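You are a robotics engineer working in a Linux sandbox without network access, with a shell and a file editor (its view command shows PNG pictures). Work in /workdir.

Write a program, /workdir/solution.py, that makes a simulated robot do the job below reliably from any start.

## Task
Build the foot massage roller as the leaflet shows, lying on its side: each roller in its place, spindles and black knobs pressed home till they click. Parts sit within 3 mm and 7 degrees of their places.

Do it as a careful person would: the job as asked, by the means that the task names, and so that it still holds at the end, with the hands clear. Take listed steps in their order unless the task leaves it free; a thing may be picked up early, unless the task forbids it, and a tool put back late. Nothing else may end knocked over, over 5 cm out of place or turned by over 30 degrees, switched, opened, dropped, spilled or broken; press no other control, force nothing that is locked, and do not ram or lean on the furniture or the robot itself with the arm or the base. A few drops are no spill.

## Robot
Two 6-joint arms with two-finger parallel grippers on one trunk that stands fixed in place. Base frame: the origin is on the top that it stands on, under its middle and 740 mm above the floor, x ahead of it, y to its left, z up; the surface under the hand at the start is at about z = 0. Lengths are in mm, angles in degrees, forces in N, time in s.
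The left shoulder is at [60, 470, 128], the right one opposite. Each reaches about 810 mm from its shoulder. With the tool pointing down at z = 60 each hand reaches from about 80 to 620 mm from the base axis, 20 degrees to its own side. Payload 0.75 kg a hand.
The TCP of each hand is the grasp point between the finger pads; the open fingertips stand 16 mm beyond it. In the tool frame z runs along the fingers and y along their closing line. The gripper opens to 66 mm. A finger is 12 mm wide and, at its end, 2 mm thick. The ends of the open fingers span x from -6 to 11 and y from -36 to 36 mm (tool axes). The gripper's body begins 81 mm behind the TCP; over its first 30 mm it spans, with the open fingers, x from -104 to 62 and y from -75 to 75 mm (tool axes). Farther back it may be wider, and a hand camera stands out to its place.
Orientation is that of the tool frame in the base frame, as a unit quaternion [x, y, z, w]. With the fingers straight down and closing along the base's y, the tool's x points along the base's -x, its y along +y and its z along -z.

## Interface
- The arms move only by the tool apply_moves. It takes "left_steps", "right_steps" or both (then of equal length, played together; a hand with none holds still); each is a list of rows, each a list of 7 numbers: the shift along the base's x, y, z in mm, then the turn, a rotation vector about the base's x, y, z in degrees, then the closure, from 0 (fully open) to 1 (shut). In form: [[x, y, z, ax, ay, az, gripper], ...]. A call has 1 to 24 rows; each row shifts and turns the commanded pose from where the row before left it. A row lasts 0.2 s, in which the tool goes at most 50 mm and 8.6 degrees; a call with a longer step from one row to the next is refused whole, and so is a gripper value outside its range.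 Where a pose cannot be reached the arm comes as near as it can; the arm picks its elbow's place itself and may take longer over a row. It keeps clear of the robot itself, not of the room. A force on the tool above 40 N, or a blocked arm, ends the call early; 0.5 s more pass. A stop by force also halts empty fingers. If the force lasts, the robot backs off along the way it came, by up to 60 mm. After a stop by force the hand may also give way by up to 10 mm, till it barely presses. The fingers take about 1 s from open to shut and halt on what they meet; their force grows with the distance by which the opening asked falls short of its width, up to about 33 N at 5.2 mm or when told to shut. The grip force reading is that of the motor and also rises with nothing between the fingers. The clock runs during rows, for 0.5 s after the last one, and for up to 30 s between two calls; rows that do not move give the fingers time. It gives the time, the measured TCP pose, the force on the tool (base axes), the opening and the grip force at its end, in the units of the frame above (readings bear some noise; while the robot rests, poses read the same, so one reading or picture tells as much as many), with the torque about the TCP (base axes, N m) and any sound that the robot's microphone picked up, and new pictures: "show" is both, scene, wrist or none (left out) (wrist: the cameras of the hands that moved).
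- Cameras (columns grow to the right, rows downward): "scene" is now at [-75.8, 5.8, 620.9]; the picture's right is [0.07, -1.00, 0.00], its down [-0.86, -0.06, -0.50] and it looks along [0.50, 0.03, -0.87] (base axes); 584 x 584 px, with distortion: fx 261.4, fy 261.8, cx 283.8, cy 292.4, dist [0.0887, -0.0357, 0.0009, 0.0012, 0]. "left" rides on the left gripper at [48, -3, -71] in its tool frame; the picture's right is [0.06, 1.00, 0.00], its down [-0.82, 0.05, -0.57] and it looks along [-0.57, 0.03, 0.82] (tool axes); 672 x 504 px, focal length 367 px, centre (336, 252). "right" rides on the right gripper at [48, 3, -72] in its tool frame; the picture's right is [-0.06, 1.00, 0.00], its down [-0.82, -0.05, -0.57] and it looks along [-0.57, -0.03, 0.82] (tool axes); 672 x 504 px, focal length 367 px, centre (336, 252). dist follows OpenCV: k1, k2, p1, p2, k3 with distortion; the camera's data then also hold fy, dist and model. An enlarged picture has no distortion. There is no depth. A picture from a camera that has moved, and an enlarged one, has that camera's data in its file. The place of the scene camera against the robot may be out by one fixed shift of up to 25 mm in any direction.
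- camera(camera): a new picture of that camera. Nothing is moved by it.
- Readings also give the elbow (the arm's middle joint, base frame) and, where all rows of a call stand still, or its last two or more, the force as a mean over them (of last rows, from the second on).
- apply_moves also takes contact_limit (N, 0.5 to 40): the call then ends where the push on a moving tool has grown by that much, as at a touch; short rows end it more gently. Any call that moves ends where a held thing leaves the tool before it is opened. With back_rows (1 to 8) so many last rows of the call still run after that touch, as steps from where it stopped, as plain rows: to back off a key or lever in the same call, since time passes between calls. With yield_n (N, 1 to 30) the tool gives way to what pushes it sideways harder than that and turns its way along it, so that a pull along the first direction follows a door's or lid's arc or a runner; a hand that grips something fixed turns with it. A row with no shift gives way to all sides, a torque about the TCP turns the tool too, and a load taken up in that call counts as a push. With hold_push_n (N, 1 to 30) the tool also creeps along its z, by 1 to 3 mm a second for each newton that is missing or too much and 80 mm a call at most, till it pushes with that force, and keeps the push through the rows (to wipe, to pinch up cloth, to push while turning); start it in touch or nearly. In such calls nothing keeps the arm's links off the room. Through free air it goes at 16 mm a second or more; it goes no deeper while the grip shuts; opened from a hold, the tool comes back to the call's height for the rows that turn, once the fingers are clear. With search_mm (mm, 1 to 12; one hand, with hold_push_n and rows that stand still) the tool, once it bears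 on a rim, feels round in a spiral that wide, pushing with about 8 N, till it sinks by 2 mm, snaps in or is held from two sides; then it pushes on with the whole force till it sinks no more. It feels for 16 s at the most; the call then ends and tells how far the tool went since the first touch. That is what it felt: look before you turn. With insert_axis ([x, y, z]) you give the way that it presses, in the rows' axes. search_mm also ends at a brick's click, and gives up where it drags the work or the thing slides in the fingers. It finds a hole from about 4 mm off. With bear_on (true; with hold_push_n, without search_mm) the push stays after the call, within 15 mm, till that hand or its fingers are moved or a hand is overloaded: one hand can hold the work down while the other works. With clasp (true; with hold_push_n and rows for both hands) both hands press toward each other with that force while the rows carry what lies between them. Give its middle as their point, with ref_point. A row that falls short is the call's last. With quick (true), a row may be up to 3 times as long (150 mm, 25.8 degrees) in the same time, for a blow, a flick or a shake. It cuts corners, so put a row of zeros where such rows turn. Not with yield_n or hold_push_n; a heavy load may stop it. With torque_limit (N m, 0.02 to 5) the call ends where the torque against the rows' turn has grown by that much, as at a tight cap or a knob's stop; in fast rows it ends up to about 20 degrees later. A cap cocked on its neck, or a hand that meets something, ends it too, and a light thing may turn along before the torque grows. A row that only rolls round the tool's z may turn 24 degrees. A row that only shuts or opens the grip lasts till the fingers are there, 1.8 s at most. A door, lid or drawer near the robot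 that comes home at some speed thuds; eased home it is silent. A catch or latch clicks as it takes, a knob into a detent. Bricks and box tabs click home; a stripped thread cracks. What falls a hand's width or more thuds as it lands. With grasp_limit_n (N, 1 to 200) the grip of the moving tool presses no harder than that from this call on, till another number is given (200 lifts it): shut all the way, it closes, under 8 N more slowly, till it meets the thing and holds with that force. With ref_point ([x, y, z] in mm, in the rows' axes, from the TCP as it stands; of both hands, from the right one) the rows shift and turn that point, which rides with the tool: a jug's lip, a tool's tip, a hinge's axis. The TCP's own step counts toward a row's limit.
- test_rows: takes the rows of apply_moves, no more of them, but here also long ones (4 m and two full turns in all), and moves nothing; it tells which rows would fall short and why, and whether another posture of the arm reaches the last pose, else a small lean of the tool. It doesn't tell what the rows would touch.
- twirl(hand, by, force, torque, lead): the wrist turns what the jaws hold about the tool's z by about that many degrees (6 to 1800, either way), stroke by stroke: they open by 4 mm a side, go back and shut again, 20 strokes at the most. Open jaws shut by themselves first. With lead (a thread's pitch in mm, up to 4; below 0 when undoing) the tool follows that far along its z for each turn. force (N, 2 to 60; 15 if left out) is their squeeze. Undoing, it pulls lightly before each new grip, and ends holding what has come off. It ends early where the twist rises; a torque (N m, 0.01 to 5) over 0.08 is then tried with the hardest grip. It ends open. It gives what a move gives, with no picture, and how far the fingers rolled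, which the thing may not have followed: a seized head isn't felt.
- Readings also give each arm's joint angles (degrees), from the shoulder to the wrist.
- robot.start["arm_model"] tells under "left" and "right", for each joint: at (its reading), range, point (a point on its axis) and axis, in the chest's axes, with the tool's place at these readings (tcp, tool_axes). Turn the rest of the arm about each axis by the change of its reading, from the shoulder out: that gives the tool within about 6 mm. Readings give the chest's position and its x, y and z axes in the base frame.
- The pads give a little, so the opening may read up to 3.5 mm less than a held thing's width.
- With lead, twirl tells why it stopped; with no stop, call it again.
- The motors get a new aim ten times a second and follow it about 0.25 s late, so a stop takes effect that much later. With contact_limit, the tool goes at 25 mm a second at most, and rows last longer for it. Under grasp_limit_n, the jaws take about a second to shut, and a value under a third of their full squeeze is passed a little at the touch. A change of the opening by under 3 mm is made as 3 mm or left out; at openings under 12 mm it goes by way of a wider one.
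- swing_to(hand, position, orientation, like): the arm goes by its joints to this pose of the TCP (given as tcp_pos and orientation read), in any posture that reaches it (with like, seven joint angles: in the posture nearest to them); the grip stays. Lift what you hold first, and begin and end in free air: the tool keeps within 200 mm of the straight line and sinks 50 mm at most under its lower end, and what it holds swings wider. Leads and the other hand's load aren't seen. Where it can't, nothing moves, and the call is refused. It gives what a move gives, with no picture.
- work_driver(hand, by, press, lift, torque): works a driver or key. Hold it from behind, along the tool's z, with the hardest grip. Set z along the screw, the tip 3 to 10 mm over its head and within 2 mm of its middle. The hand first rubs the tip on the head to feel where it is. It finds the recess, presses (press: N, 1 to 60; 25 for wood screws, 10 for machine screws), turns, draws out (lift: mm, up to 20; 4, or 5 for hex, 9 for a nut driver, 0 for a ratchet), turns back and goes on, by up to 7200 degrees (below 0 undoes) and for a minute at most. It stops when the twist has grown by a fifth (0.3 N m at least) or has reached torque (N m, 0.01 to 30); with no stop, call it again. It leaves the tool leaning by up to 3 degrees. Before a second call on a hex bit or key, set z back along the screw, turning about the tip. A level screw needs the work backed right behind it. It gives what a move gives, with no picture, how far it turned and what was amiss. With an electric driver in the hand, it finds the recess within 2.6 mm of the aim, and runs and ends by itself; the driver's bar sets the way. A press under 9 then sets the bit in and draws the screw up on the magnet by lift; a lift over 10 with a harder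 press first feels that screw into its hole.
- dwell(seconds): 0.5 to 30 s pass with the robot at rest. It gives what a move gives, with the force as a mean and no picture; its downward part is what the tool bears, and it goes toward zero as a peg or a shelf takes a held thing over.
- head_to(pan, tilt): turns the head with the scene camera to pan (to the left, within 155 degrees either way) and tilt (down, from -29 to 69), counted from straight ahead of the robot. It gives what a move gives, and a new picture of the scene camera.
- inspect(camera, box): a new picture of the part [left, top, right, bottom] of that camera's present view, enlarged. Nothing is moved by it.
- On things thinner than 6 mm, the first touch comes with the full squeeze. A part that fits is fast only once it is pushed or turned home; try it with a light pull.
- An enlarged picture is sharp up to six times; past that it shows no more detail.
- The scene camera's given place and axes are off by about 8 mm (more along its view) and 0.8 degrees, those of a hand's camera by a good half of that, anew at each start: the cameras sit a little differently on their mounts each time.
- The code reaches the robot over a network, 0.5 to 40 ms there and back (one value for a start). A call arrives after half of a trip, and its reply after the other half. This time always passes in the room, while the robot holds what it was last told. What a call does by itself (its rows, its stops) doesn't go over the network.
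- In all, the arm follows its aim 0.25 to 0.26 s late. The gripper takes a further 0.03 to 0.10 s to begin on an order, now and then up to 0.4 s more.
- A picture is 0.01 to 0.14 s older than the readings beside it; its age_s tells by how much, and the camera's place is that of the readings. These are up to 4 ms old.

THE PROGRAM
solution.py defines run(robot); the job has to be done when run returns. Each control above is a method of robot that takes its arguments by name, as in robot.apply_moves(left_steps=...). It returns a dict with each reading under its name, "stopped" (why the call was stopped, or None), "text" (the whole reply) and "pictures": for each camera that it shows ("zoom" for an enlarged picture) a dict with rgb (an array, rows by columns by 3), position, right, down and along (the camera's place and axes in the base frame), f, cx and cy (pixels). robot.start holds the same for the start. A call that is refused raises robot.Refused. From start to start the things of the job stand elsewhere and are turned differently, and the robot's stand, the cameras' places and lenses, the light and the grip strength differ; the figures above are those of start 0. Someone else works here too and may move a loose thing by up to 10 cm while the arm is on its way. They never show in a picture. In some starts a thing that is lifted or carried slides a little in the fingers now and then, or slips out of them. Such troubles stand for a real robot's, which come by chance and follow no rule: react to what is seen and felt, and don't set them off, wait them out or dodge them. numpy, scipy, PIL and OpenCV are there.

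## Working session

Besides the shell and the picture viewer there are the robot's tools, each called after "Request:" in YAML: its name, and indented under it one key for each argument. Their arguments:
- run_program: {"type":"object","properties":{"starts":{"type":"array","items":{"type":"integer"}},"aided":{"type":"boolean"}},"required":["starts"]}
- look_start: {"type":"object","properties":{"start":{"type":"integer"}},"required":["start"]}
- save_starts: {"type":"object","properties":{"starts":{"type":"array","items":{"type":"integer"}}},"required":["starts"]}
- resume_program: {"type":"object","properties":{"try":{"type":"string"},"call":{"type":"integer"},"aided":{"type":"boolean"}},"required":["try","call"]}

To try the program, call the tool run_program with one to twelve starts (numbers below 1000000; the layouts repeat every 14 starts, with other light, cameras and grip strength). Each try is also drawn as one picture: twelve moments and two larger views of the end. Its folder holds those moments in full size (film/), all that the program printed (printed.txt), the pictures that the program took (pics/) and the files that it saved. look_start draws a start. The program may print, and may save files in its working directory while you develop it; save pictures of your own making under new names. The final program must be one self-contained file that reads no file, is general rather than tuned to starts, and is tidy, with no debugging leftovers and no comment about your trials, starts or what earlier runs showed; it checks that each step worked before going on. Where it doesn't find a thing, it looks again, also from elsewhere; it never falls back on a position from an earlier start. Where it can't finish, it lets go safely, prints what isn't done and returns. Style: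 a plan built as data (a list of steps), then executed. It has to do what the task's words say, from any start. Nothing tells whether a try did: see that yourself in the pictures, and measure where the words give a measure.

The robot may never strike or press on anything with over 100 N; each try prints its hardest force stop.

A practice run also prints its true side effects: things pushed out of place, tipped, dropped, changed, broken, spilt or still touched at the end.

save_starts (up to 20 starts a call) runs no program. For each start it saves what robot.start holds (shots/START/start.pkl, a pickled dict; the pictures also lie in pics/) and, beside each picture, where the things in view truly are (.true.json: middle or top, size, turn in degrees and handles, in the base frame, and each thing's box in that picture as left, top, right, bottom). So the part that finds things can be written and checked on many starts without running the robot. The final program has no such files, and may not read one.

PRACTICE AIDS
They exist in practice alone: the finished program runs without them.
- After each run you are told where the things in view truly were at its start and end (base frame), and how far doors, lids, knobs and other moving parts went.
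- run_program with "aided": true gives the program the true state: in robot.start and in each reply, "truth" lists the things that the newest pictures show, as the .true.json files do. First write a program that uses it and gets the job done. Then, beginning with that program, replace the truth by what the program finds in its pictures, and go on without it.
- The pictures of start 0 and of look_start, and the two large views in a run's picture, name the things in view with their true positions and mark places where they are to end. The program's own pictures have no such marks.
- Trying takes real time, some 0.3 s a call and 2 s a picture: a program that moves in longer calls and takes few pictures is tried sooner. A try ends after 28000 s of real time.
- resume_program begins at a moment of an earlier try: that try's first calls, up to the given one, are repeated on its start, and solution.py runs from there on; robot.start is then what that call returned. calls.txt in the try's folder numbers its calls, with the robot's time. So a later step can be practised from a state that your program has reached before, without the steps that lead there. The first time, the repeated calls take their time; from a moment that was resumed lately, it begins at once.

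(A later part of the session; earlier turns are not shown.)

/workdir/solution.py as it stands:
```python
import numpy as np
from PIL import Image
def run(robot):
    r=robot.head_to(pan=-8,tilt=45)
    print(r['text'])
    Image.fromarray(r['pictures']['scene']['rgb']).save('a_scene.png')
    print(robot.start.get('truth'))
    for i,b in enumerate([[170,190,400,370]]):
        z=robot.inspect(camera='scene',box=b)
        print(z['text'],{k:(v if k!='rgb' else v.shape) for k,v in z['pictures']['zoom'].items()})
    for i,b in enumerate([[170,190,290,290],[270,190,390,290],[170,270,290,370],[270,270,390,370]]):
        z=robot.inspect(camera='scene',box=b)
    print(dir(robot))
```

View /workdir/dev/m1.png

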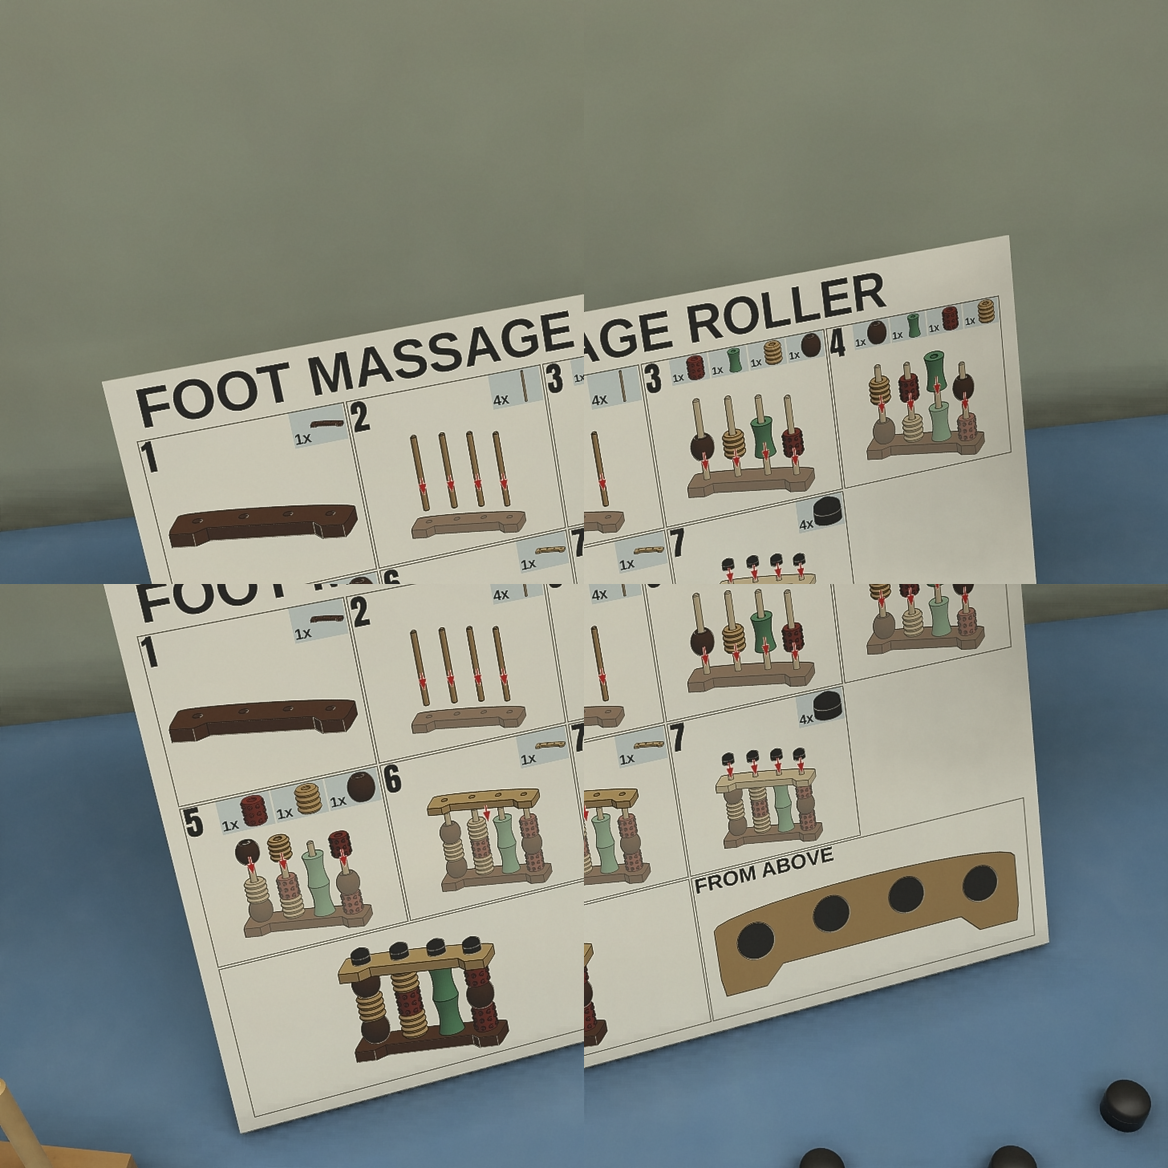

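```bash
cd /workdir
cat > dev/x0.py <<'EOF'
import numpy as np, pickle
from scipy.spatial.transform import Rotation as Rot
np.set_printoptions(precision=2,suppress=True,linewidth=200)
def toolR(az,tilt=0):
    # az: heading the camera looks to; tilt: fingers lean toward that heading
    return Rot.from_euler('z',az,degrees=True)*Rot.from_euler('y',180-tilt,degrees=True)
class Rig:
    def __init__(s,robot):
        s.r=robot; s.last=robot.start
        s.p={h:np.array(robot.start[h+'_tcp_pos']) for h in('left','right')}
        s.R={h:Rot.from_quat(robot.start[h+'_orientation']) for h in('left','right')}
        s.g={'left':0,'right':0}; s.log=[]
    def go(s,h,p,R=None,g=None,step=40,pad=0,**kw):
        p=np.array(p,float); R=s.R[h] if R is None else R; g=s.g[h] if g is None else g
        d=p-s.p[h]; w=(R*s.R[h].inv()).as_rotvec(degrees=True)
        n=int(max(1,np.ceil(np.linalg.norm(d)/step),np.ceil(np.linalg.norm(w)/8)))
        rows=[[*map(float,d/n),*map(float,w/n),g]]*n+[[0,0,0,0,0,0,g]]*pad
        while rows:
            r=s.r.apply_moves(**{h+'_steps':rows[:24]},**kw); rows=rows[24:]
        s.p[h]=p;s.R[h]=R;s.g[h]=g;s.last=r
        s.rep(h); return r
    def rep(s,h):
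        r=s.last
        e=(Rot.from_quat(r[h+'_orientation'])*s.R[h].inv()).as_rotvec(degrees=True)
        print(h[0],'t',r['time_s'],'cmd',s.p[h],'err',np.array(r[h+'_tcp_pos'])-s.p[h],e,'F',r[h+'_ft_force'],'q',r[h+'_joint angles'],'gap',r[h+'_finger_gap'],r[h+'_finger_force'],r['stopped'] or '',r.get('sound',''))
    def pic(s,c,box=None):
        r=s.r.camera(camera=c) if box is None else s.r.inspect(camera=c,box=box)
        p=r['pictures'][c if box is None else 'zoom']
        s.log.append((c,box,p,{k:v for k,v in s.last.items() if k not in('pictures','text')}))
        return p
    def save(s):
        pickle.dump(s.log,open('log.pkl','wb'))
EOF
cat dev/x0.py > solution.py; cat >> solution.py <<'EOF'
def run(robot):
    g=Rig(robot)
    h='left'
    r=g.go(h,[300,300,260],toolR(-45)); print(r['text'])
    g.go(h,[200,100,200],toolR(-79))
    g.pic('left')
    g.go(h,[215,50,90],toolR(-79))
    g.pic('left'); g.pic('left',[236,100,436,250]); g.pic('scene',[200,220,380,400])
    for d in ([1,0,0],[1,0,0],[1,0,0],[1,0,0],[1,0,0],[1,0,0],[-1,0,0],[-1,0,0],[-1,0,0],[-1,0,0],[-1,0,0],[-1,0,0],[0,1,0],[0,1,0],[0,1,0],[0,1,0],[0,-1,0],[0,-1,0],[0,-1,0],[0,-1,0],[0,0,1],[0,0,1],[0,0,1],[0,0,1],[0,0,1],[0,0,1],[0,0,-1],[0,0,-1],[0,0,-1],[0,0,-1],[0,0,-1],[0,0,-1],[0,0,0],[0,0,0]):
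        g.go(h,g.p[h]+d)
    g.go(h,[215,50,200])
    g.go(h,[190,260,200],toolR(-79))
    g.go(h,[190,230,70],toolR(-79)); g.pic('left')
    g.go(h,[190,230,220])
    g.go(h,[290,200,220],toolR(10));g.pic('left')
    g.go(h,[300,240,180],toolR(10));g.pic('left')
    h='right'
    g.go(h,[200,-250,200],toolR(60));g.pic('right')
    g.go(h,[200,-230,80],toolR(60));g.pic('right')
    g.go(h,[200,-230,200],toolR(60))
    r=robot.test_rows(right_steps=[[0,300,0,0,0,0,0]]); print(r)
    g.save()
EOF
```

```text
(no output)
```

Request:
run_program:
  starts: [5]

```text
start 5: the program ran to its end; ended at 44 s after 56 calls; force stops 0; side effects: none; picture: runs/003_start5/film.png
truly, at the start (base frame, mm): dark cheek middle [225.0, -6.0, 8.0], turned -79.0 degrees; pale cheek middle [102.0, -75.0, 7.0], turned -87.0 degrees; ball roller middle [196.0, 312.0, 18.0], turned -117.0 degrees; ribbed roller middle [43.0, 124.0, 18.0], turned -71.0 degrees; ball roller middle [194.0, 214.0, 18.0], turned -95.0 degrees; ribbed roller middle [194.0, -163.0, 18.0], turned -81.0 degrees; studded roller middle [21.0, 246.0, 18.0], turned -104.0 degrees; ribbed roller middle [126.0, 188.0, 18.0], turned -75.0 degrees; spool roller middle [29.0, -111.0, 27.0], turned -79.0 degrees; spool roller middle [222.0, -355.0, 27.0], turned -114.0 degrees; studded roller middle [57.0, -229.0, 18.0], turned -99.0 degrees; ball roller middle [187.0, -238.0, 18.0], turned -80.0 degrees; studded roller middle [205.0, -296.0, 18.0], turned -72.0 degrees; wooden spindle middle [330.0, 307.0, 78.0], turned -105.0 degrees; end knob middle [253.0, -191.0, 10.0], turned -76.0 degrees; wooden spindle middle [318.0, 265.0, 78.0], turned -105.0 degrees
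truly, at the end (base frame, mm): dark cheek middle [225.0, -6.0, 8.0], turned -79.0 degrees; pale cheek middle [102.0, -75.0, 7.0], turned -87.0 degrees; ball roller middle [196.0, 312.0, 18.0], turned -117.0 degrees; ribbed roller middle [43.0, 124.0, 18.0], turned -71.0 degrees; ball roller middle [194.0, 214.0, 18.0], turned -95.0 degrees; ribbed roller middle [194.0, -163.0, 18.0], turned -81.0 degrees; studded roller middle [21.0, 246.0, 18.0], turned -104.0 degrees; ribbed roller middle [126.0, 188.0, 18.0], turned -75.0 degrees; spool roller middle [29.0, -111.0, 27.0], turned -79.0 degrees; spool roller middle [222.0, -355.0, 27.0], turned -114.0 degrees; studded roller middle [57.0, -229.0, 18.0], turned -99.0 degrees; ball roller middle [187.0, -238.0, 18.0], turned -80.0 degrees; studded roller middle [205.0, -296.0, 18.0], turned -72.0 degrees; wooden spindle middle [330.0, 307.0, 78.0], turned -105.0 degrees; end knob middle [253.0, -191.0, 10.0], turned -76.0 degrees; wooden spindle middle [318.0, 265.0, 78.0], turned -105.0 degrees
 [69.5, 20.8, 0.0, 88.5, 0.1, 71.3, -9.6] gap 65.9 0.0  
l t 27.4 cmd [215.  50.  91.] err [ 0.6  3.9 -2.4] [0.22 0.27 0.03] F [0.6, 1.6, 0.6] q [69.5, 20.8, 0.0, 88.5, 0.1, 71.1, -9.6] gap 65.9 0.0  
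l t 28.1 cmd [215.  50.  90.] err [ 0.7  3.3 -1.6] [0.07 0.09 0.03] F [-1.7, 4.4, 0.9] q [69.5, 20.8, 0.0, 88.5, 0.1, 70.9, -9.6] gap 65.9 0.0  
l t 28.9 cmd [215.  50.  90.] err [ 0.7  3.2 -1.6] [-0.02  0.16  0.03] F [-0.7, 2.5, 1.0] q [69.5, 20.8, 0.0, 88.5, 0.1, 70.8, -9.6] gap 65.9 0.1  
l t 29.6 cmd [215.  50.  90.] err [ 0.7  3.2 -1.7] [-0.02  0.16  0.03] F [-0.8, 3.1, 0.9] q [69.5, 20.8, 0.0, 88.5, 0.1, 70.8, -9.6] gap 65.9 0.1  
l t 30.7 cmd [215.  50. 200.] err [  0.4   3.3 -13.3] [1.32 0.7  0.03] F [0.6, -0.4, -4.2] q [69.5, 18.1, 0.0, 73.5, 0.1, 89.9, -9.6] gap 65.9 0.1  
l t 32.5 cmd [190. 260. 200.] err [ 0.5 -2.9  2.7] [-0.4  -0.12  0.12] F [2.4, -6.6, 2.3] q [58.4, -20.6, 0.0, 115.9, 0.1, 84.5, -20.5] gap 65.9 0.0  
l t 33.8 cmd [190. 230.  70.] err [0.4 1.6 8.4] [-0.79 -0.24  0.03] F [2.5, -0.7, 4.0] q [61.2, -8.9, 0.0, 130.1, 0.2, 58.0, -17.9] gap 65.9 0.0  
l t 35.1 cmd [190. 230. 220.] err [-0.5  2.2 -5. ] [0.53 0.46 0.03] F [-0.1, -0.4, -3.2] q [61.3, -16.1, 0.0, 109.6, 0.2, 87.3, -17.7] gap 65.9 0.0  
l t 38.1 cmd [290. 200. 220.] err [-3.5  1.3 -0.9] [ 0.96 -0.49 -0.71] F [-6.9, 7.0, -5.0] q [50.4, -1.2, 0.0, 93.3, -0.9, 88.4, 59.8] gap 65.9 0.1  
l t 39.0 cmd [300. 240. 180.] err [-1.8 -0.7 -0.5] [ 1.27 -0.    0.1 ] F [5.1, -8.4, 3.0] q [44.7, -3.8, 0.0, 103.8, -0.9, 81.0, 54.9] gap 65.9 0.2  
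r t 41.2 cmd [ 200. -250.  200.] err [ 1.1 -1.6  2.5] [ 0.55  0.19 -0.41] F [4.0, 4.3, 4.6] q [56.8, -18.7, 0.0, 114.2, 0.5, 84.1, -3.0] gap 65.9 0.0  
r t 42.5 cmd [ 200. -230.   80.] err [ 2.2 -1.8  5.9] [ 0.98 -0.1   0.16] F [2.2, 1.3, 2.7] q [58.8, -8.7, 0.0, 128.2, 0.5, 59.6, -1.6] gap 65.9 0.0  
r t 43.7 cmd [ 200. -230.  200.] err [-0.2 -2.8 -3. ] [-0.5   0.64  0.  ] F [1.1, -1.8, -5.0] q [59.3, -15.0, 0.0, 112.0, 0.3, 83.7, -0.8] gap 65.9 0.1  
{'stopped': None, 'text': 'right hand would fall short: row 1 (row 1: the arm is stretched; short by 14.0 mm and 0.0 degrees; no clear posture reaches the last pose from here; it does with the tool turned by [29.0, 8.0, 0.0] degrees about the base axes)', 'right hand would fall short': 'row 1 (row 1: the arm is stretched; short by 14.0 mm and 0.0 degrees; no clear posture reaches the last pose from here; it does with the tool turned by [29.0, 8.0, 0.0] degrees about the base axes)', 'pictures': {}}
```

```bash
cd /workdir; cut -c1-150 runs/003_start5/printed.txt | head -62; ls runs/003_start5/pics; cat > dev/mont.py <<'EOF'
import sys
from PIL import Image
import numpy as np
def mont(fs,cols,out='/workdir/dev/m1.png',scale=1.0):
    ims=[Image.open(f).convert('RGB') if isinstance(f,str) else Image.fromarray(np.ascontiguousarray(f)) for f in fs]
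    ims=[i.resize((int(i.width*scale),int(i.height*scale)),Image.LANCZOS) for i in ims]
    w=max(i.width for i in ims);h=max(i.height for i in ims)
    rows=(len(ims)+cols-1)//cols
    M=Image.new('RGB',(w*cols,h*rows))
    for k,i in enumerate(ims): M.paste(i,((k%cols)*w,(k//cols)*h))
    M.save(out)
if __name__=='__main__':
    mont(sys.argv[3:],int(sys.argv[1]),scale=float(sys.argv[2]))
EOF
python3 dev/mont.py 3 0.9 $(ls runs/003_start5/pics/*.png | tail -n +4)
```

```text
l t 1.8 cmd [300. 300. 260.] err [ 0.6  2.5 -5.6] [0.16 0.68 0.44] F [-2.1, 1.2, -6.4] q [34.7, -11.9, 0.0, 98.0, 0.2, 94.5, -9.9] gap 65.9 0.0  
time_s: 1.8
left_tcp_pos: [300.6, 302.5, 254.4]
left_orientation: [0.379, 0.925, -0.001, -0.006]
left_ft_force: [-2.1, 1.2, -6.4]
left_moment: [0.01, -0.15, 0.14]
left_finger_gap: 65.9
left_finger_force: 0.0
left_joint angles: [34.7, -11.9, 0.0, 98.0, 0.2, 94.5, -9.9]
left_elbow: [57.2, 472.0, 434.2]
right_tcp_pos: [402.2, -400.5, 244.7]
right_orientation: [-0.001, 1.0, -0.001, -0.01]
right_ft_force: [-2.3, 1.0, -1.0]
right_moment: [-0.09, 0.03, -0.1]
right_finger_gap: 65.9
right_finger_force: 0.0
right_joint angles: [11.4, -1.1, 0.0, 88.2, 0.1, 94.1, 11.3]
right_elbow: [113.0, -458.9, 428.9]
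left joints allow a turn about the tool's z of: [160.0, -180.0]
chest position: [0.1, 0.1, 127.8]
chest axes: [[1.0, 0.0, 0.0], [0.0, 1.0, 0.0], [0.0, 0.0, 1.0]]
head pan, tilt: [-3.7, 60.7]
l t 3.5 cmd [200. 100. 200.] err [ 1.3  5.  -2.5] [0.2  0.43 0.61] F [-3.4, 9.9, -4.3] q [68.7, 6.6, 0.0, 87.5, 0.4, 86.3, -9.8] gap 65.9 0.1  
l t 4.8 cmd [215.  50.  90.] err [1.6 2.4 1.6] [-0.25  0.06  0.12] F [1.1, 0.8, 2.3] q [69.4, 20.6, 0.0, 88.2, 0.2, 70.9, -9.6] gap 65.9 0.1  
l t 5.7 cmd [216.  50.  90.] err [0.6 2.  0.7] [-0.25  0.06  0.12] F [-1.1, 4.3, 0.6] q [69.4, 20.7, 0.0, 88.2, 0.2, 70.8, -9.6] gap 65.9 0.1  
l t 6.4 cmd [217.  50.  90.] err [-0.4  2.   0.6] [-0.25  0.06  0.12] F [-0.7, 3.8, 3.0] q [69.4, 20.7, 0.0, 88.2, 0.2, 70.8, -9.6] gap 65.9 0.0  
l t 7.1 cmd [218.  50.  90.] err [-1.4  2.   0.2] [-0.25  0.06  0.12] F [-1.1, 2.9, 1.7] q [69.4, 20.7, 0.0, 88.2, 0.2, 70.8, -9.6] gap 65.9 0.0  
l t 7.8 cmd [219.  50.  90.] err [-2.4  2.1  0.1] [-0.25  0.06  0.12] F [-1.3, 2.5, 2.1] q [69.4, 20.8, 0.0, 88.2, 0.1, 70.8, -9.6] gap 65.9 0.1  
l t 8.6 cmd [220.  50.  90.] err [-3.4  2.1  0.1] [-0.25  0.06  0.12] F [-0.8, 3.7, 0.9] q [69.4, 20.8, 0.0, 88.2, 0.1, 70.8, -9.6] gap 65.9 0.2  
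l t 9.3 cmd [221.  50.  90.] err [-4.3  2.1 -0.1] [-0.25  0.06  0.12] F [-2.9, 6.2, -0.4] q [69.4, 20.8, 0.0, 88.2, 0.1, 70.8, -9.6] gap 65.9 0.1  
l t 10.0 cmd [220.  50.  90.] err [-3.2  2.1 -0.1] [-0.25  0.06  0.12] F [-1.9, 4.6, 0.9] q [69.4, 20.8, 0.0, 88.2, 0.1, 70.8, -9.6] gap 65.9 0.0  
l t 10.7 cmd [219.  50.  90.] err [-2.2  2.1 -0.2] [-0.25  0.06  0.12] F [-2.2, 6.4, 0.2] q [69.4, 20.8, 0.0, 88.2, 0.1, 70.8, -9.6] gap 65.9 0.0  
l t 11.4 cmd [218.  50.  90.] err [-1.2  2.1 -0.3] [-0.25  0.06  0.12] F [-0.4, -0.6, 1.8] q [69.4, 20.8, 0.0, 88.2, 0.1, 70.8, -9.6] gap 65.9 0.1  
l t 12.2 cmd [217.  50.  90.] err [-0.2  2.2 -0.4] [-0.25  0.06  0.12] F [0.2, -1.3, 2.2] q [69.4, 20.8, 0.0, 88.2, 0.1, 70.8, -9.6] gap 65.9 0.0  
l t 12.9 cmd [216.  50.  90.] err [ 0.7  2.1 -0.6] [-0.25  0.06  0.12] F [-0.4, 1.4, 1.5] q [69.4, 20.8, 0.0, 88.3, 0.1, 70.8, -9.6] gap 65.9 0.1  
l t 13.6 cmd [215.  50.  90.] err [ 1.7  2.1 -0.6] [-0.25  0.06  0.12] F [1.0, -0.2, 1.5] q [69.4, 20.8, 0.0, 88.3, 0.1, 70.8, -9.6] gap 65.9 0.3  
l t 14.4 cmd [215.  51.  90.] err [ 1.6  1.1 -0.7] [-0.25  0.06  0.12] F [1.6, -3.6, 1.2] q [69.4, 20.8, 0.0, 88.3, 0.1, 70.8, -9.6] gap 65.9 0.2  
l t 15.1 cmd [215.  52.  90.] err [ 1.4  1.2 -1.7] [-0.02  0.16  0.12] F [2.4, -6.5, 2.0] q [69.4, 20.8, 0.0, 88.5, 0.1, 70.7, -9.6] gap 65.9 0.0  
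l t 15.8 cmd [215.  53.  90.] err [ 0.8  1.5 -4. ] [0.22 0.27 0.12] F [3.3, -8.5, 0.7] q [69.4, 20.8, 0.0, 88.9, 0.1, 70.5, -9.6] gap 65.9 0.1  
l t 16.5 cmd [215.  54.  90.] err [ 0.2  1.6 -5.3] [0.38 0.28 0.12] F [4.1, -9.0, -0.4] q [69.4, 20.8, 0.0, 89.3, 0.1, 70.4, -9.6] gap 65.9 0.1  
l t 17.3 cmd [215.  53.  90.] err [ 0.2  2.7 -5.4] [0.38 0.28 0.12] F [1.7, -3.5, -0.4] q [69.4, 20.8, 0.0, 89.3, 0.1, 70.4, -9.6] gap 65.9 0.0  
l t 18.0 cmd [215.  52.  90.] err [ 0.1  3.7 -5.3] [0.38 0.28 0.12] F [1.3, -2.1, -0.7] q [69.4, 20.8, 0.0, 89.3, 0.1, 70.4, -9.6] gap 65.9 0.1  
l t 18.7 cmd [215.  51.  90.] err [ 0.1  4.7 -5.3] [0.38 0.28 0.12] F [-1.2, 4.3, -1.5] q [69.4, 20.8, 0.0, 89.3, 0.1, 70.4, -9.6] gap 65.9 0.0  
l t 19.4 cmd [215.  50.  90.] err [ 0.   5.8 -4.6] [0.38 0.28 0.12] F [-2.5, 8.4, -2.6] q [69.4, 20.8, 0.0, 89.1, 0.1, 70.7, -9.6] gap 65.9 0.2  
l t 20.2 cmd [215.  50.  91.] err [ 0.   5.7 -5.4] [0.38 0.28 0.12] F [-2.3, 7.6, -2.7] q [69.4, 20.8, 0.0, 89.1, 0.1, 70.7, -9.6] gap 65.9 0.1  
l t 20.9 cmd [215.  50.  92.] err [ 0.   5.9 -6.1] [0.54 0.3  0.12] F [-1.5, 7.6, -4.1] q [69.4, 20.8, 0.0, 89.0, 0.1, 70.8, -9.6] gap 65.9 0.0  
l t 21.6 cmd [215.  50.  93.] err [ 0.   5.7 -6.4] [0.61 0.38 0.12] F [-1.2, 6.3, -3.6] q [69.4, 20.8, 0.0, 88.9, 0.1, 71.1, -9.6] gap 65.9 0.1  
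l t 22.3 cmd [215.  50.  94.] err [ 0.   5.6 -7.2] [0.61 0.38 0.12] F [-1.6, 6.4, -2.8] q [69.4, 20.8, 0.0, 88.8, 0.1, 71.1, -9.6] gap 65.9 0.2  
l t 23.1 cmd [215.  50.  95.] err [ 0.   5.7 -7.9] [0.61 0.38 0.03] F [-1.6, 6.7, -3.6] q [69.4, 20.8, 0.0, 88.8, 0.1, 71.2, -9.6] gap 65.9 0.1  
l t 23.8 cmd [215.  50.  96.] err [-0.3  6.3 -8.3] [0.85 0.49 0.03] F [-1.2, 5.6, -3.5] q [69.4, 20.8, 0.0, 88.7, 0.1, 71.4, -9.6] gap 65.9 0.0  
l t 24.5 cmd [215.  50.  95.] err [ 0.   5.3 -6.8] [0.7  0.31 0.03] F [-1.6, 6.7, -2.7] q [69.4, 20.8, 0.0, 88.5, 0.1, 71.5, -9.6] gap 65.9 0.1  
l t 25.2 cmd [215.  50.  94.] err [ 0.   5.1 -5.7] [0.7  0.31 0.03] F [-0.9, 3.7, -0.2] q [69.4, 20.8, 0.0, 88.5, 0.1, 71.4, -9.6] gap 65.9 0.1  
l t 26.0 cmd [215.  50.  93.] err [ 0.   5.  -4.6] [0.7  0.31 0.03] F [-1.7, 4.6, -1.6] q [69.4, 20.8, 0.0, 88.5, 0.1, 71.4, -9.6] gap 65.9 0.0  
l t 26.7 cmd [215.  50.  92.] err [ 0.3  4.7 -3.6] [0.45 0.37 0.03] F [-0.8, 4.0, -1.0] q [69.5, 20.8, 0.0, 88.5, 0.1, 71.3, -9.6] gap 65.9 0.0  
l t 27.4 cmd [215.  50.  91.] err [ 0.6  3.9 -2.4] [0.22 0.27 0.03] F [0.6, 1.6, 0.6] q [69.5, 20.8, 0.0, 88.5, 0.1, 71.1, -9.6] gap 65.9 0.0  
l t 28.1 cmd [215.  50.  90.] err [ 0.7  3.3 -1.6] [0.07 0.09 0.03] F [-1.7, 4.4, 0.9] q [69.5, 20.8, 0.0, 88.5, 0.1, 70.9, -9.6] gap 65.9 0.0  
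l t 28.9 cmd [215.  50.  90.] err [ 0.7  3.2 -1.6] [-0.02  0.16  0.03] F [-0.7, 2.5, 1.0] q [69.5, 20.8, 0.0, 88.5, 0.1, 70.8, -9.6] gap 65.9 0.1  
l t 29.6 cmd [215.  50.  90.] err [ 0.7  3.2 -1.7] [-0.02  0.16  0.03] F [-0.8, 3.1, 0.9] q [69.5, 20.8, 0.0, 88.5, 0.1, 70.8, -9.6] gap 65.9 0.1  
l t 30.7 cmd [215.  50. 200.] err [  0.4   3.3 -13.3] [1.32 0.7  0.03] F [0.6, -0.4, -4.2] q [69.5, 18.1, 0.0, 73.5, 0.1, 89.9, -9.6] gap 65.9 0.1  
l t 32.5 cmd [190. 260. 200.] err [ 0.5 -2.9  2.7] [-0.4  -0.12  0.12] F [2.4, -6.6, 2.3] q [58.4, -20.6, 0.0, 115.9, 0.1, 84.5, -20.5] gap 65.9 0.0  
l t 33.8 cmd [190. 230.  70.] err [0.4 1.6 8.4] [-0.79 -0.24  0.03] F [2.5, -0.7, 4.0] q [61.2, -8.9, 0.0, 130.1, 0.2, 58.0, -17.9] gap 65.9 0.0  
l t 35.1 cmd [190. 230. 220.] err [-0.5  2.2 -5. ] [0.53 0.46 0.03] F [-0.1, -0.4, -3.2] q [61.3, -16.1, 0.0, 109.6, 0.2, 87.3, -17.7] gap 65.9 0.0  
000_left.json
000_left.png
000_right.json
000_right.png
000_scene.json
000_scene.png
003_left.json
003_left.png
005_left.json
005_left.png
006_zoom.json
006_zoom.png
007_zoom.json
007_zoom.png
051_left.json
051_left.png
055_left.json
055_left.png
057_left.json
057_left.png
059_right.json
059_right.png
061_right.json
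061_right.png
```

View /workdir/dev/m1.png

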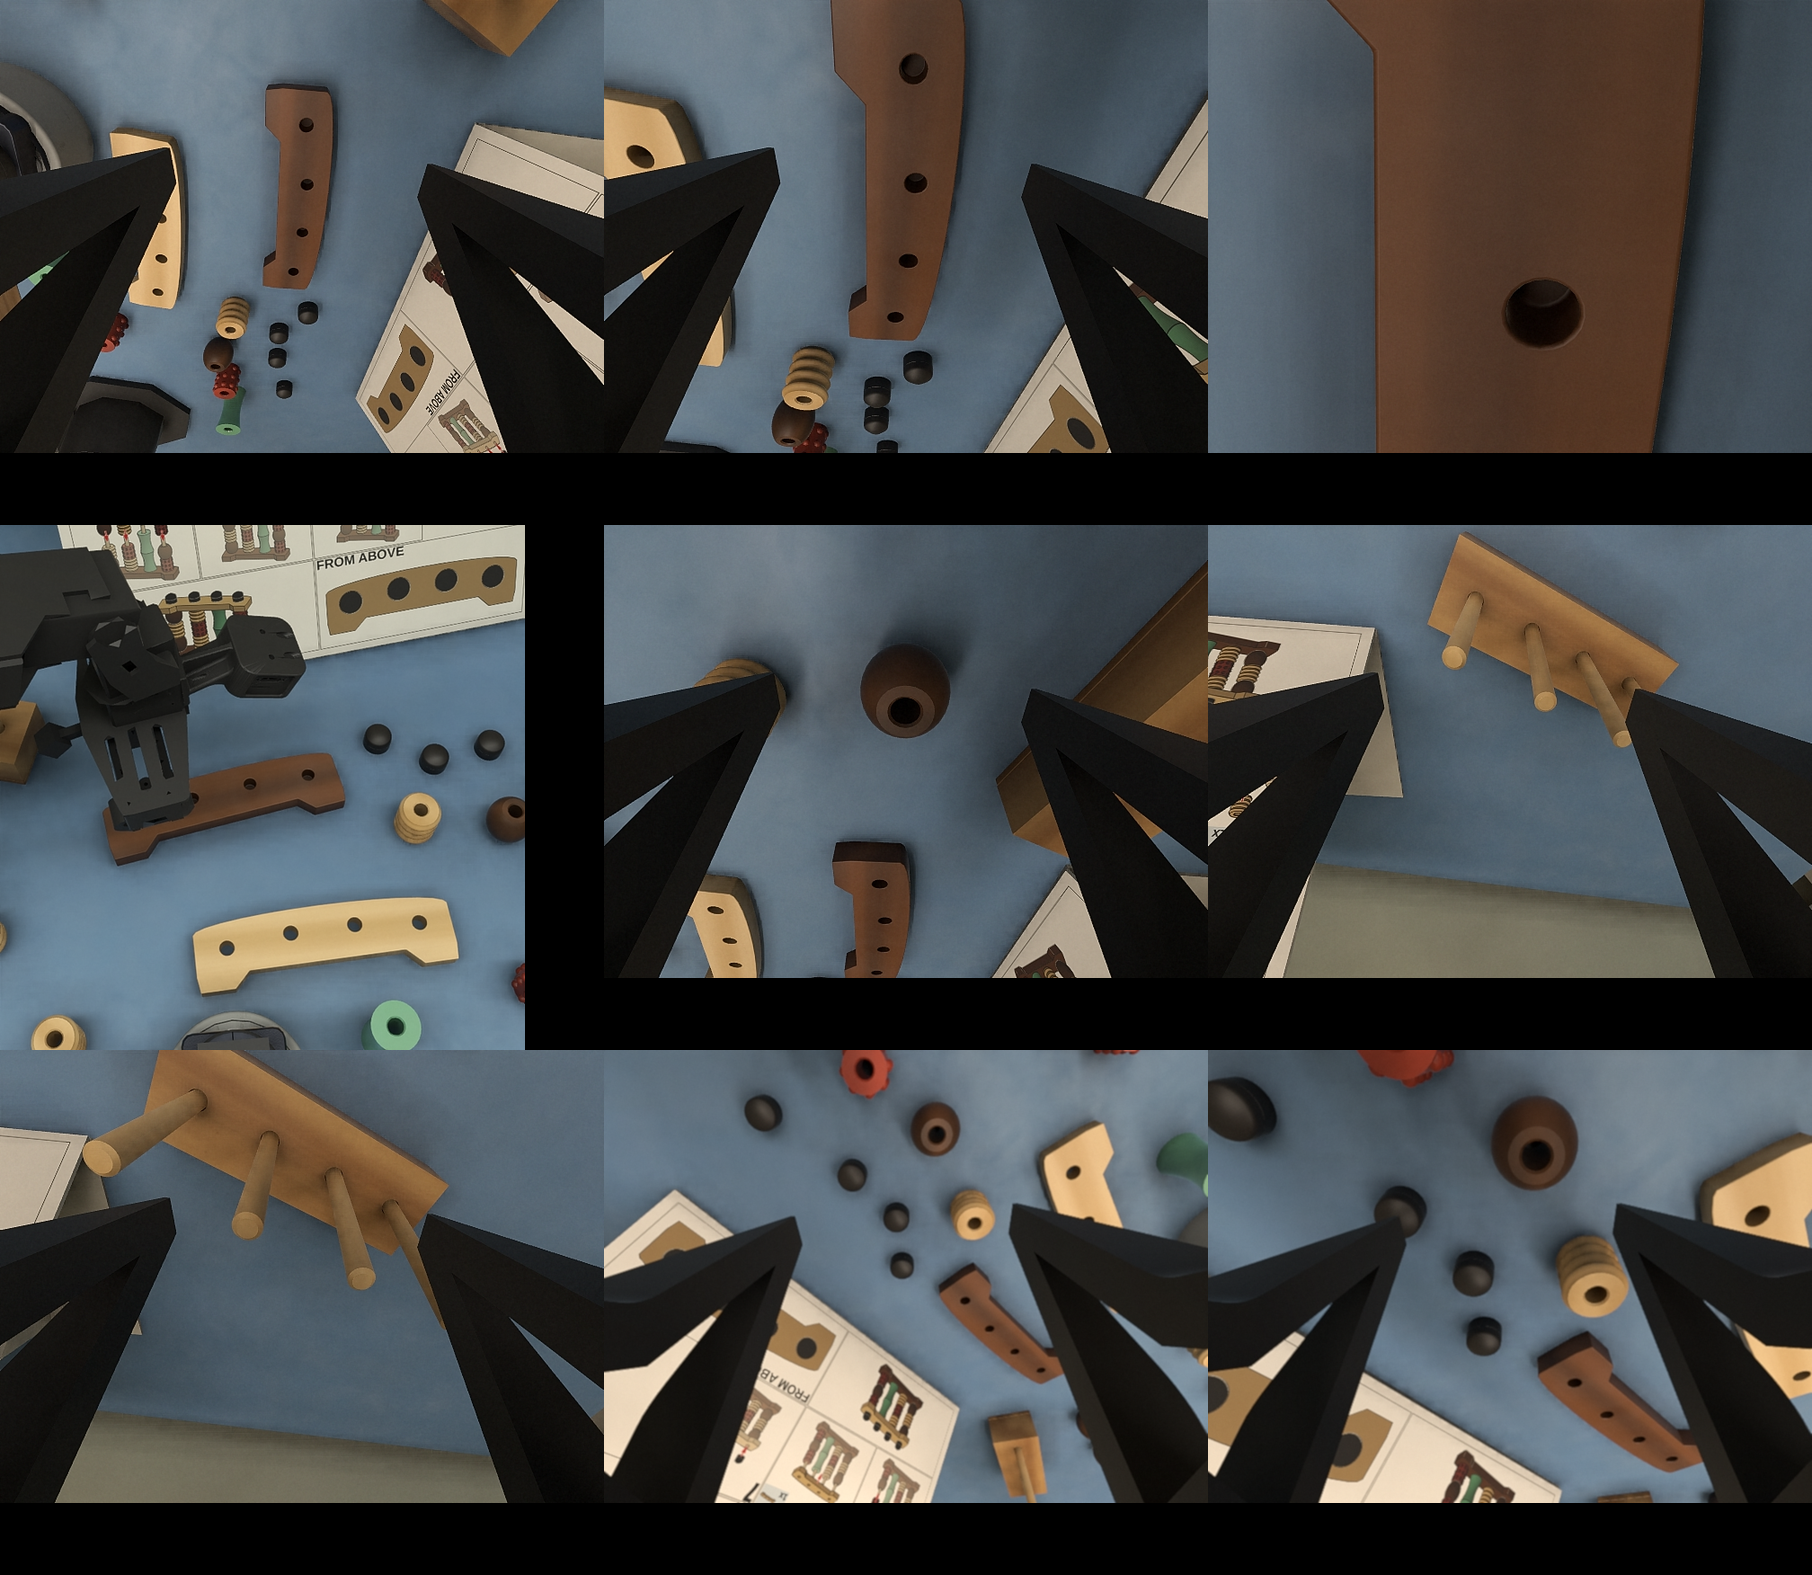

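```bash
cd /workdir; cat > dev/kin0.py <<'EOF'
import numpy as np
from scipy.spatial.transform import Rotation as Rot
def rot(axis,a):
    return Rot.from_rotvec(np.asarray(axis)*a).as_matrix()
IDX=[0,1,3,4,5,6]
class Kin:
    def __init__(s,model,chest):
        s.at=np.radians(model['at'])[IDX]; s.pt=np.array(model['point'])[IDX]+chest
        s.ax=np.array(model['axis'])[IDX]; s.ax/=np.linalg.norm(s.ax,axis=1)[:,None]
        s.tcp=np.array(model['tcp'])+chest
        s.R=Rot.from_matrix(np.array(model['tool_axes']).T).as_matrix()
    def fk(s,q,full=False):
        R=np.eye(3);t=np.zeros(3);P=[];A=[]
        for j in range(6):
            P.append(R@s.pt[j]+t);A.append(R@s.ax[j])
            Q=rot(s.ax[j],q[j]-s.at[j]); t=t+R@(s.pt[j]-Q@s.pt[j]); R=R@Q
        p=R@s.tcp+t
        if full: return p,R@s.R,np.array(P),np.array(A)
        return p,R@s.R
    def jac(s,q):
        p,R,P,A=s.fk(q,True)
        return np.vstack([np.cross(A,p-P).T,A.T])
    def ik(s,p,R,q):
        q=q.copy()
        for i in range(60):
            a,B=s.fk(q); e=np.r_[p-a,Rot.from_matrix(R@B.T).as_rotvec()]
            if np.abs(e).max()<1e-7: break
            d=np.linalg.solve(s.jac(q),e); q+=d*min(1,0.3/np.abs(d).max())
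        return q
EOF
python3 - <<'EOF'
import sys,pickle; sys.path.insert(0,'dev')
from kin0 import *
np.set_printoptions(precision=3,suppress=True,linewidth=200)
for s in (0,5,7):
    d=pickle.load(open(f'shots/{s}/start.pkl','rb'))
    for h in('left','right'):
        k=Kin(d['arm_model'][h],np.array(d['chest position']))
        p,R,P,A=k.fk(np.zeros(6),True)
        print(h,d['chest position'],p,R.round(3).tolist());print(np.c_[P,A])
EOF
```

```text
left [0.2, 0.2, 127.7] [119.694 470.147 927.521] [[1.0, 0.001, -0.001], [-0.001, 1.0, -0.0], [0.001, 0.0, 1.0]]
[[ 60.2   470.2    79.7     0.      0.     -1.   ]
 [ 60.2   470.2   127.7     0.      1.      0.   ]
 [119.76  470.147 427.707   0.      1.     -0.   ]
 [119.721 470.211 627.694  -0.      0.     -1.   ]
 [119.724 470.187 727.767   0.      1.      0.   ]
 [119.815 470.19  832.597  -0.      0.     -1.   ]]
right [0.2, 0.2, 127.7] [ 119.668 -469.797  927.522] [[1.0, -0.001, -0.001], [0.001, 1.0, -0.0], [0.001, 0.0, 1.0]]
[[  60.2   -469.8     79.7      0.       0.       1.   ]
 [  60.2   -469.8    127.7      0.       1.       0.   ]
 [ 119.707 -469.805  427.772    0.       1.       0.   ]
 [ 119.729 -469.835  627.816    0.       0.       1.   ]
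 [ 119.777 -469.82   727.785    0.       1.       0.   ]
 [ 119.79  -469.787  832.506   -0.      -0.       1.   ]]
left [0.1, 0.1, 127.8] [119.629 470.095 927.653] [[1.0, 0.001, -0.001], [-0.001, 1.0, -0.0], [0.001, 0.0, 1.0]]
[[ 60.1   470.1    79.8     0.      0.     -1.   ]
 [ 60.1   470.1   127.8     0.      1.      0.   ]
 [119.641 470.115 427.859   0.      1.      0.   ]
 [119.681 470.115 627.896   0.      0.     -1.   ]
 [119.701 470.115 727.914  -0.      1.      0.   ]
 [119.718 470.042 832.636  -0.      0.     -1.   ]]
right [0.1, 0.1, 127.8] [ 119.487 -469.859  927.573] [[1.0, -0.001, -0.001], [0.001, 1.0, 0.0], [0.001, -0.0, 1.0]]
[[  60.1   -469.9     79.8      0.       0.       1.   ]
 [  60.1   -469.9    127.8     -0.       1.       0.   ]
 [ 119.633 -469.934  427.794   -0.       1.       0.   ]
 [ 119.587 -469.926  627.818   -0.       0.       1.   ]
 [ 119.565 -469.921  727.831   -0.       1.      -0.   ]
 [ 119.627 -469.909  832.555   -0.       0.       1.   ]]
left [-0.0, 0.1, 128.1] [119.598 470.092 927.947] [[1.0, 0.001, -0.001], [-0.001, 1.0, 0.0], [0.001, -0.0, 1.0]]
[[ 60.    470.1    80.1     0.      0.     -1.   ]
 [ 60.    470.1   128.1    -0.      1.      0.   ]
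 [119.506 470.076 428.156  -0.      1.     -0.   ]
 [119.565 470.11  628.154   0.     -0.     -1.   ]
 [119.6   470.097 728.193  -0.      1.     -0.   ]
 [119.651 470.143 832.923  -0.     -0.     -1.   ]]
right [-0.0, 0.1, 128.1] [ 119.627 -469.925  927.908] [[1.0, -0.001, -0.001], [0.001, 1.0, 0.0], [0.001, -0.0, 1.0]]
[[  60.    -469.9     80.1      0.       0.       1.   ]
 [  60.    -469.9    128.1     -0.       1.       0.   ]
 [ 119.58  -469.896  428.162   -0.       1.       0.   ]
 [ 119.655 -469.922  628.073    0.      -0.       1.   ]
 [ 119.637 -469.922  728.167   -0.       1.      -0.   ]
 [ 119.7   -469.902  832.89    -0.       0.       1.   ]]
```

```bash
cd /workdir; cat > dev/kin1.py <<'EOF'
import numpy as np, pickle
from scipy.spatial.transform import Rotation as Rot
np.set_printoptions(precision=2,suppress=True,linewidth=200)
def rz(a):
    c,s=np.cos(a),np.sin(a); return np.array([[c,-s,0],[s,c,0],[0,0,1.]])
def ry(a):
    c,s=np.cos(a),np.sin(a); return np.array([[c,0,s],[0,1.,0],[-s,0,c]])
SH={'left':np.array([60,470,127.9]),'right':np.array([60,-470,127.9])}
SG={'left':np.array([-1,1,1,-1,1,-1.]),'right':np.ones(6)}
UP=np.array([59.55,0,300.]);FO=300.;HA=199.8
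def fk(h,q,full=False):
    R1=rz(q[0]);R2=R1@ry(q[1]);e=SH[h]+R2@UP;R3=R2@ry(q[2]);w=e+R3[:,2]*FO
    R4=R3@rz(q[3]);R5=R4@ry(q[4]);R=R5@rz(q[5]);p=w+R[:,2]*HA
    if full: return p,R,np.array([SH[h],SH[h],e,w,w,w]),np.array([[0,0,1],R1[:,1],R1[:,1],R3[:,2],R4[:,1],R[:,2]])
    return p,R
def jac(h,q):
    p,R,P,A=fk(h,q,True); return np.vstack([np.cross(A,p-P).T,A.T])
def ik(h,p,R):
    w=p-R[:,2]*HA-SH[h];q1=np.arctan2(w[1],w[0]);r=np.hypot(w[0],w[1]);D=np.hypot(r,w[2]);L=np.linalg.norm(UP);b=np.arctan2(UP[0],UP[2])
    c=(D*D-L*L-FO*FO)/(2*L*FO)
    if abs(c)>1: return None
    e=np.arccos(c);q3=e+b;q2=np.arctan2(r,w[2])-np.arctan2(FO*np.sin(e),L+FO*np.cos(e))-b
    M=(rz(q1)@ry(q2+q3)).T@R
    q5=np.arccos(np.clip(M[2,2],-1,1));q4=np.arctan2(M[1,2],M[0,2]);q6=np.arctan2(M[2,1],-M[2,0])
    return np.array([q1,q2,q3,q4,q5,q6])
def toolR(az,tilt=0):
    return rz(np.radians(az))@ry(np.radians(180-tilt))
def readq(h,r):
    q0=np.radians(np.array(r[h+'_joint angles'])[[0,1,3,4,5,6]])*SG[h]
    p=np.array(r[h+'_tcp_pos']);Rm=Rot.from_quat(r[h+'_orientation']).as_matrix();el=np.array(r[h+'_elbow'])
    a,R,P,A=fk(h,q0,True);J=jac(h,q0)
    Je=np.zeros((3,6));Je[:,:2]=np.cross(A[:2],P[2]-P[:2]).T
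    sq=np.radians(0.03);sp=0.06;sr=np.radians(0.04)
    M=np.vstack([np.eye(6)/sq,J[:3]/sp,J[3:]/sr,Je/0.1])
    e=np.r_[np.zeros(6),(p-a)/sp,Rot.from_matrix(Rm@R.T).as_rotvec()/sr,(el-P[2])/0.1]
    return q0+np.linalg.lstsq(M,e,rcond=None)[0]
HS=('left','right')
class Rig:
    def __init__(s,robot):
        s.r=robot; s.last=robot.start
        s.q={h:readq(h,robot.start) for h in HS}; s.c={h:s.q[h].copy() for h in HS}
        s.g={'left':0,'right':0}; s.log=[]; s.pics=[]
        for h in HS: SH[h][2]=robot.start['chest position'][2]
    def rows(s,h,qs):
        p,R=fk(h,s.c[h]);out=[]
        for q in qs:
            a,B=fk(h,q);out.append([*map(float,a-p),*map(float,Rot.from_matrix(B@R.T).as_rotvec(degrees=True)),s.g[h]]);p,R=a,B
        s.c[h]=qs[-1].copy();return out
    def play(s,paths,tag='',**kw):
        rows={h:s.rows(h,qs) for h,qs in paths.items()}
        n=len(next(iter(rows.values())))
        for i in range(0,n,24):
            r=s.r.apply_moves(**{h+'_steps':v[i:i+24] for h,v in rows.items()},**kw)
            if r['stopped']: print('STOP',r['stopped'])
        s.take(r,tag);return r
    def take(s,r,tag=''):
        s.last=r;s.q={h:readq(h,r) for h in HS}
        s.log.append(dict(tag=tag,c={h:s.c[h].copy() for h in HS},q=dict(s.q),r={k:v for k,v in r.items() if k not in('pictures','text')}))
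    def line(s,h,p,R,n=None,step=40):
        a,B=fk(h,s.c[h]);w=Rot.from_matrix(R@B.T).as_rotvec();p=np.array(p,float)
        n=n or int(max(1,np.ceil(np.linalg.norm(p-a)/step),np.ceil(np.degrees(np.linalg.norm(w))/8)))
        return [ik(h,a+(p-a)*i/n,Rot.from_rotvec(w*i/n).as_matrix()@B) for i in range(1,n+1)]
    def go(s,h,p,R=None,**kw):
        if R is None: R=fk(h,s.c[h])[1]
        return s.play({h:s.line(h,p,R)},**kw)
    def pic(s,c,box=None):
        r=s.r.camera(camera=c) if box is None else s.r.inspect(camera=c,box=box)
        p=r['pictures'][c if box is None else 'zoom']
        s.pics.append(dict(cam=c,box=box,pic=p,q=dict(s.q),c={h:s.c[h].copy() for h in HS},gap={h:s.last[h+'_finger_gap'] for h in HS},truth=r.get('truth')))
        return p
    def save(s):
        pickle.dump((s.log,s.pics),open('log.pkl','wb'))
EOF
cat dev/kin1.py > solution.py; cat >> solution.py <<'EOF'
def run(robot):
    g=Rig(robot); rng=np.random.default_rng(1)
    g.go('left',[250,300,250],toolR(-45)); g.go('right',[250,-300,250],toolR(45))
    for pose in range(2):
        if pose==0:
            g.go('left',[200,130,190],toolR(-70));g.go('right',[200,-130,190],toolR(70))
        else:
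            g.go('left',[150,280,130],toolR(-70));g.go('right',[150,-280,130],toolR(70))
        base={h:g.c[h].copy() for h in HS}
        # slow triangle on all joints at once
        seq=np.r_[np.arange(0.2,1.61,0.2),np.arange(1.4,-1.61,-0.2),np.arange(-1.4,0.01,0.2)]
        sc=np.array([1,1,1,1.5,1.5,1.5])*np.array([1,1,-1,1,1,1])
        for a in seq: g.play({h:[base[h]+np.radians(a*sc)] for h in HS},tag=f'tri{pose}')
        for i in range(45):
            t={h:base[h]+np.radians(rng.uniform(-1.5,1.5,6)*np.abs(sc)) for h in HS}
            n=1 if i%2 else 3
            g.play({h:[g.c[h]+(t[h]-g.c[h])*(k+1)/n for k in range(n)] for h in HS},tag=f'rnd{pose}')
            if i%5==0:
                g.take(robot.dwell(seconds=2),'dwell')
    g.save()
    print(g.last['text'])
EOF
```

```text
(no output)
```

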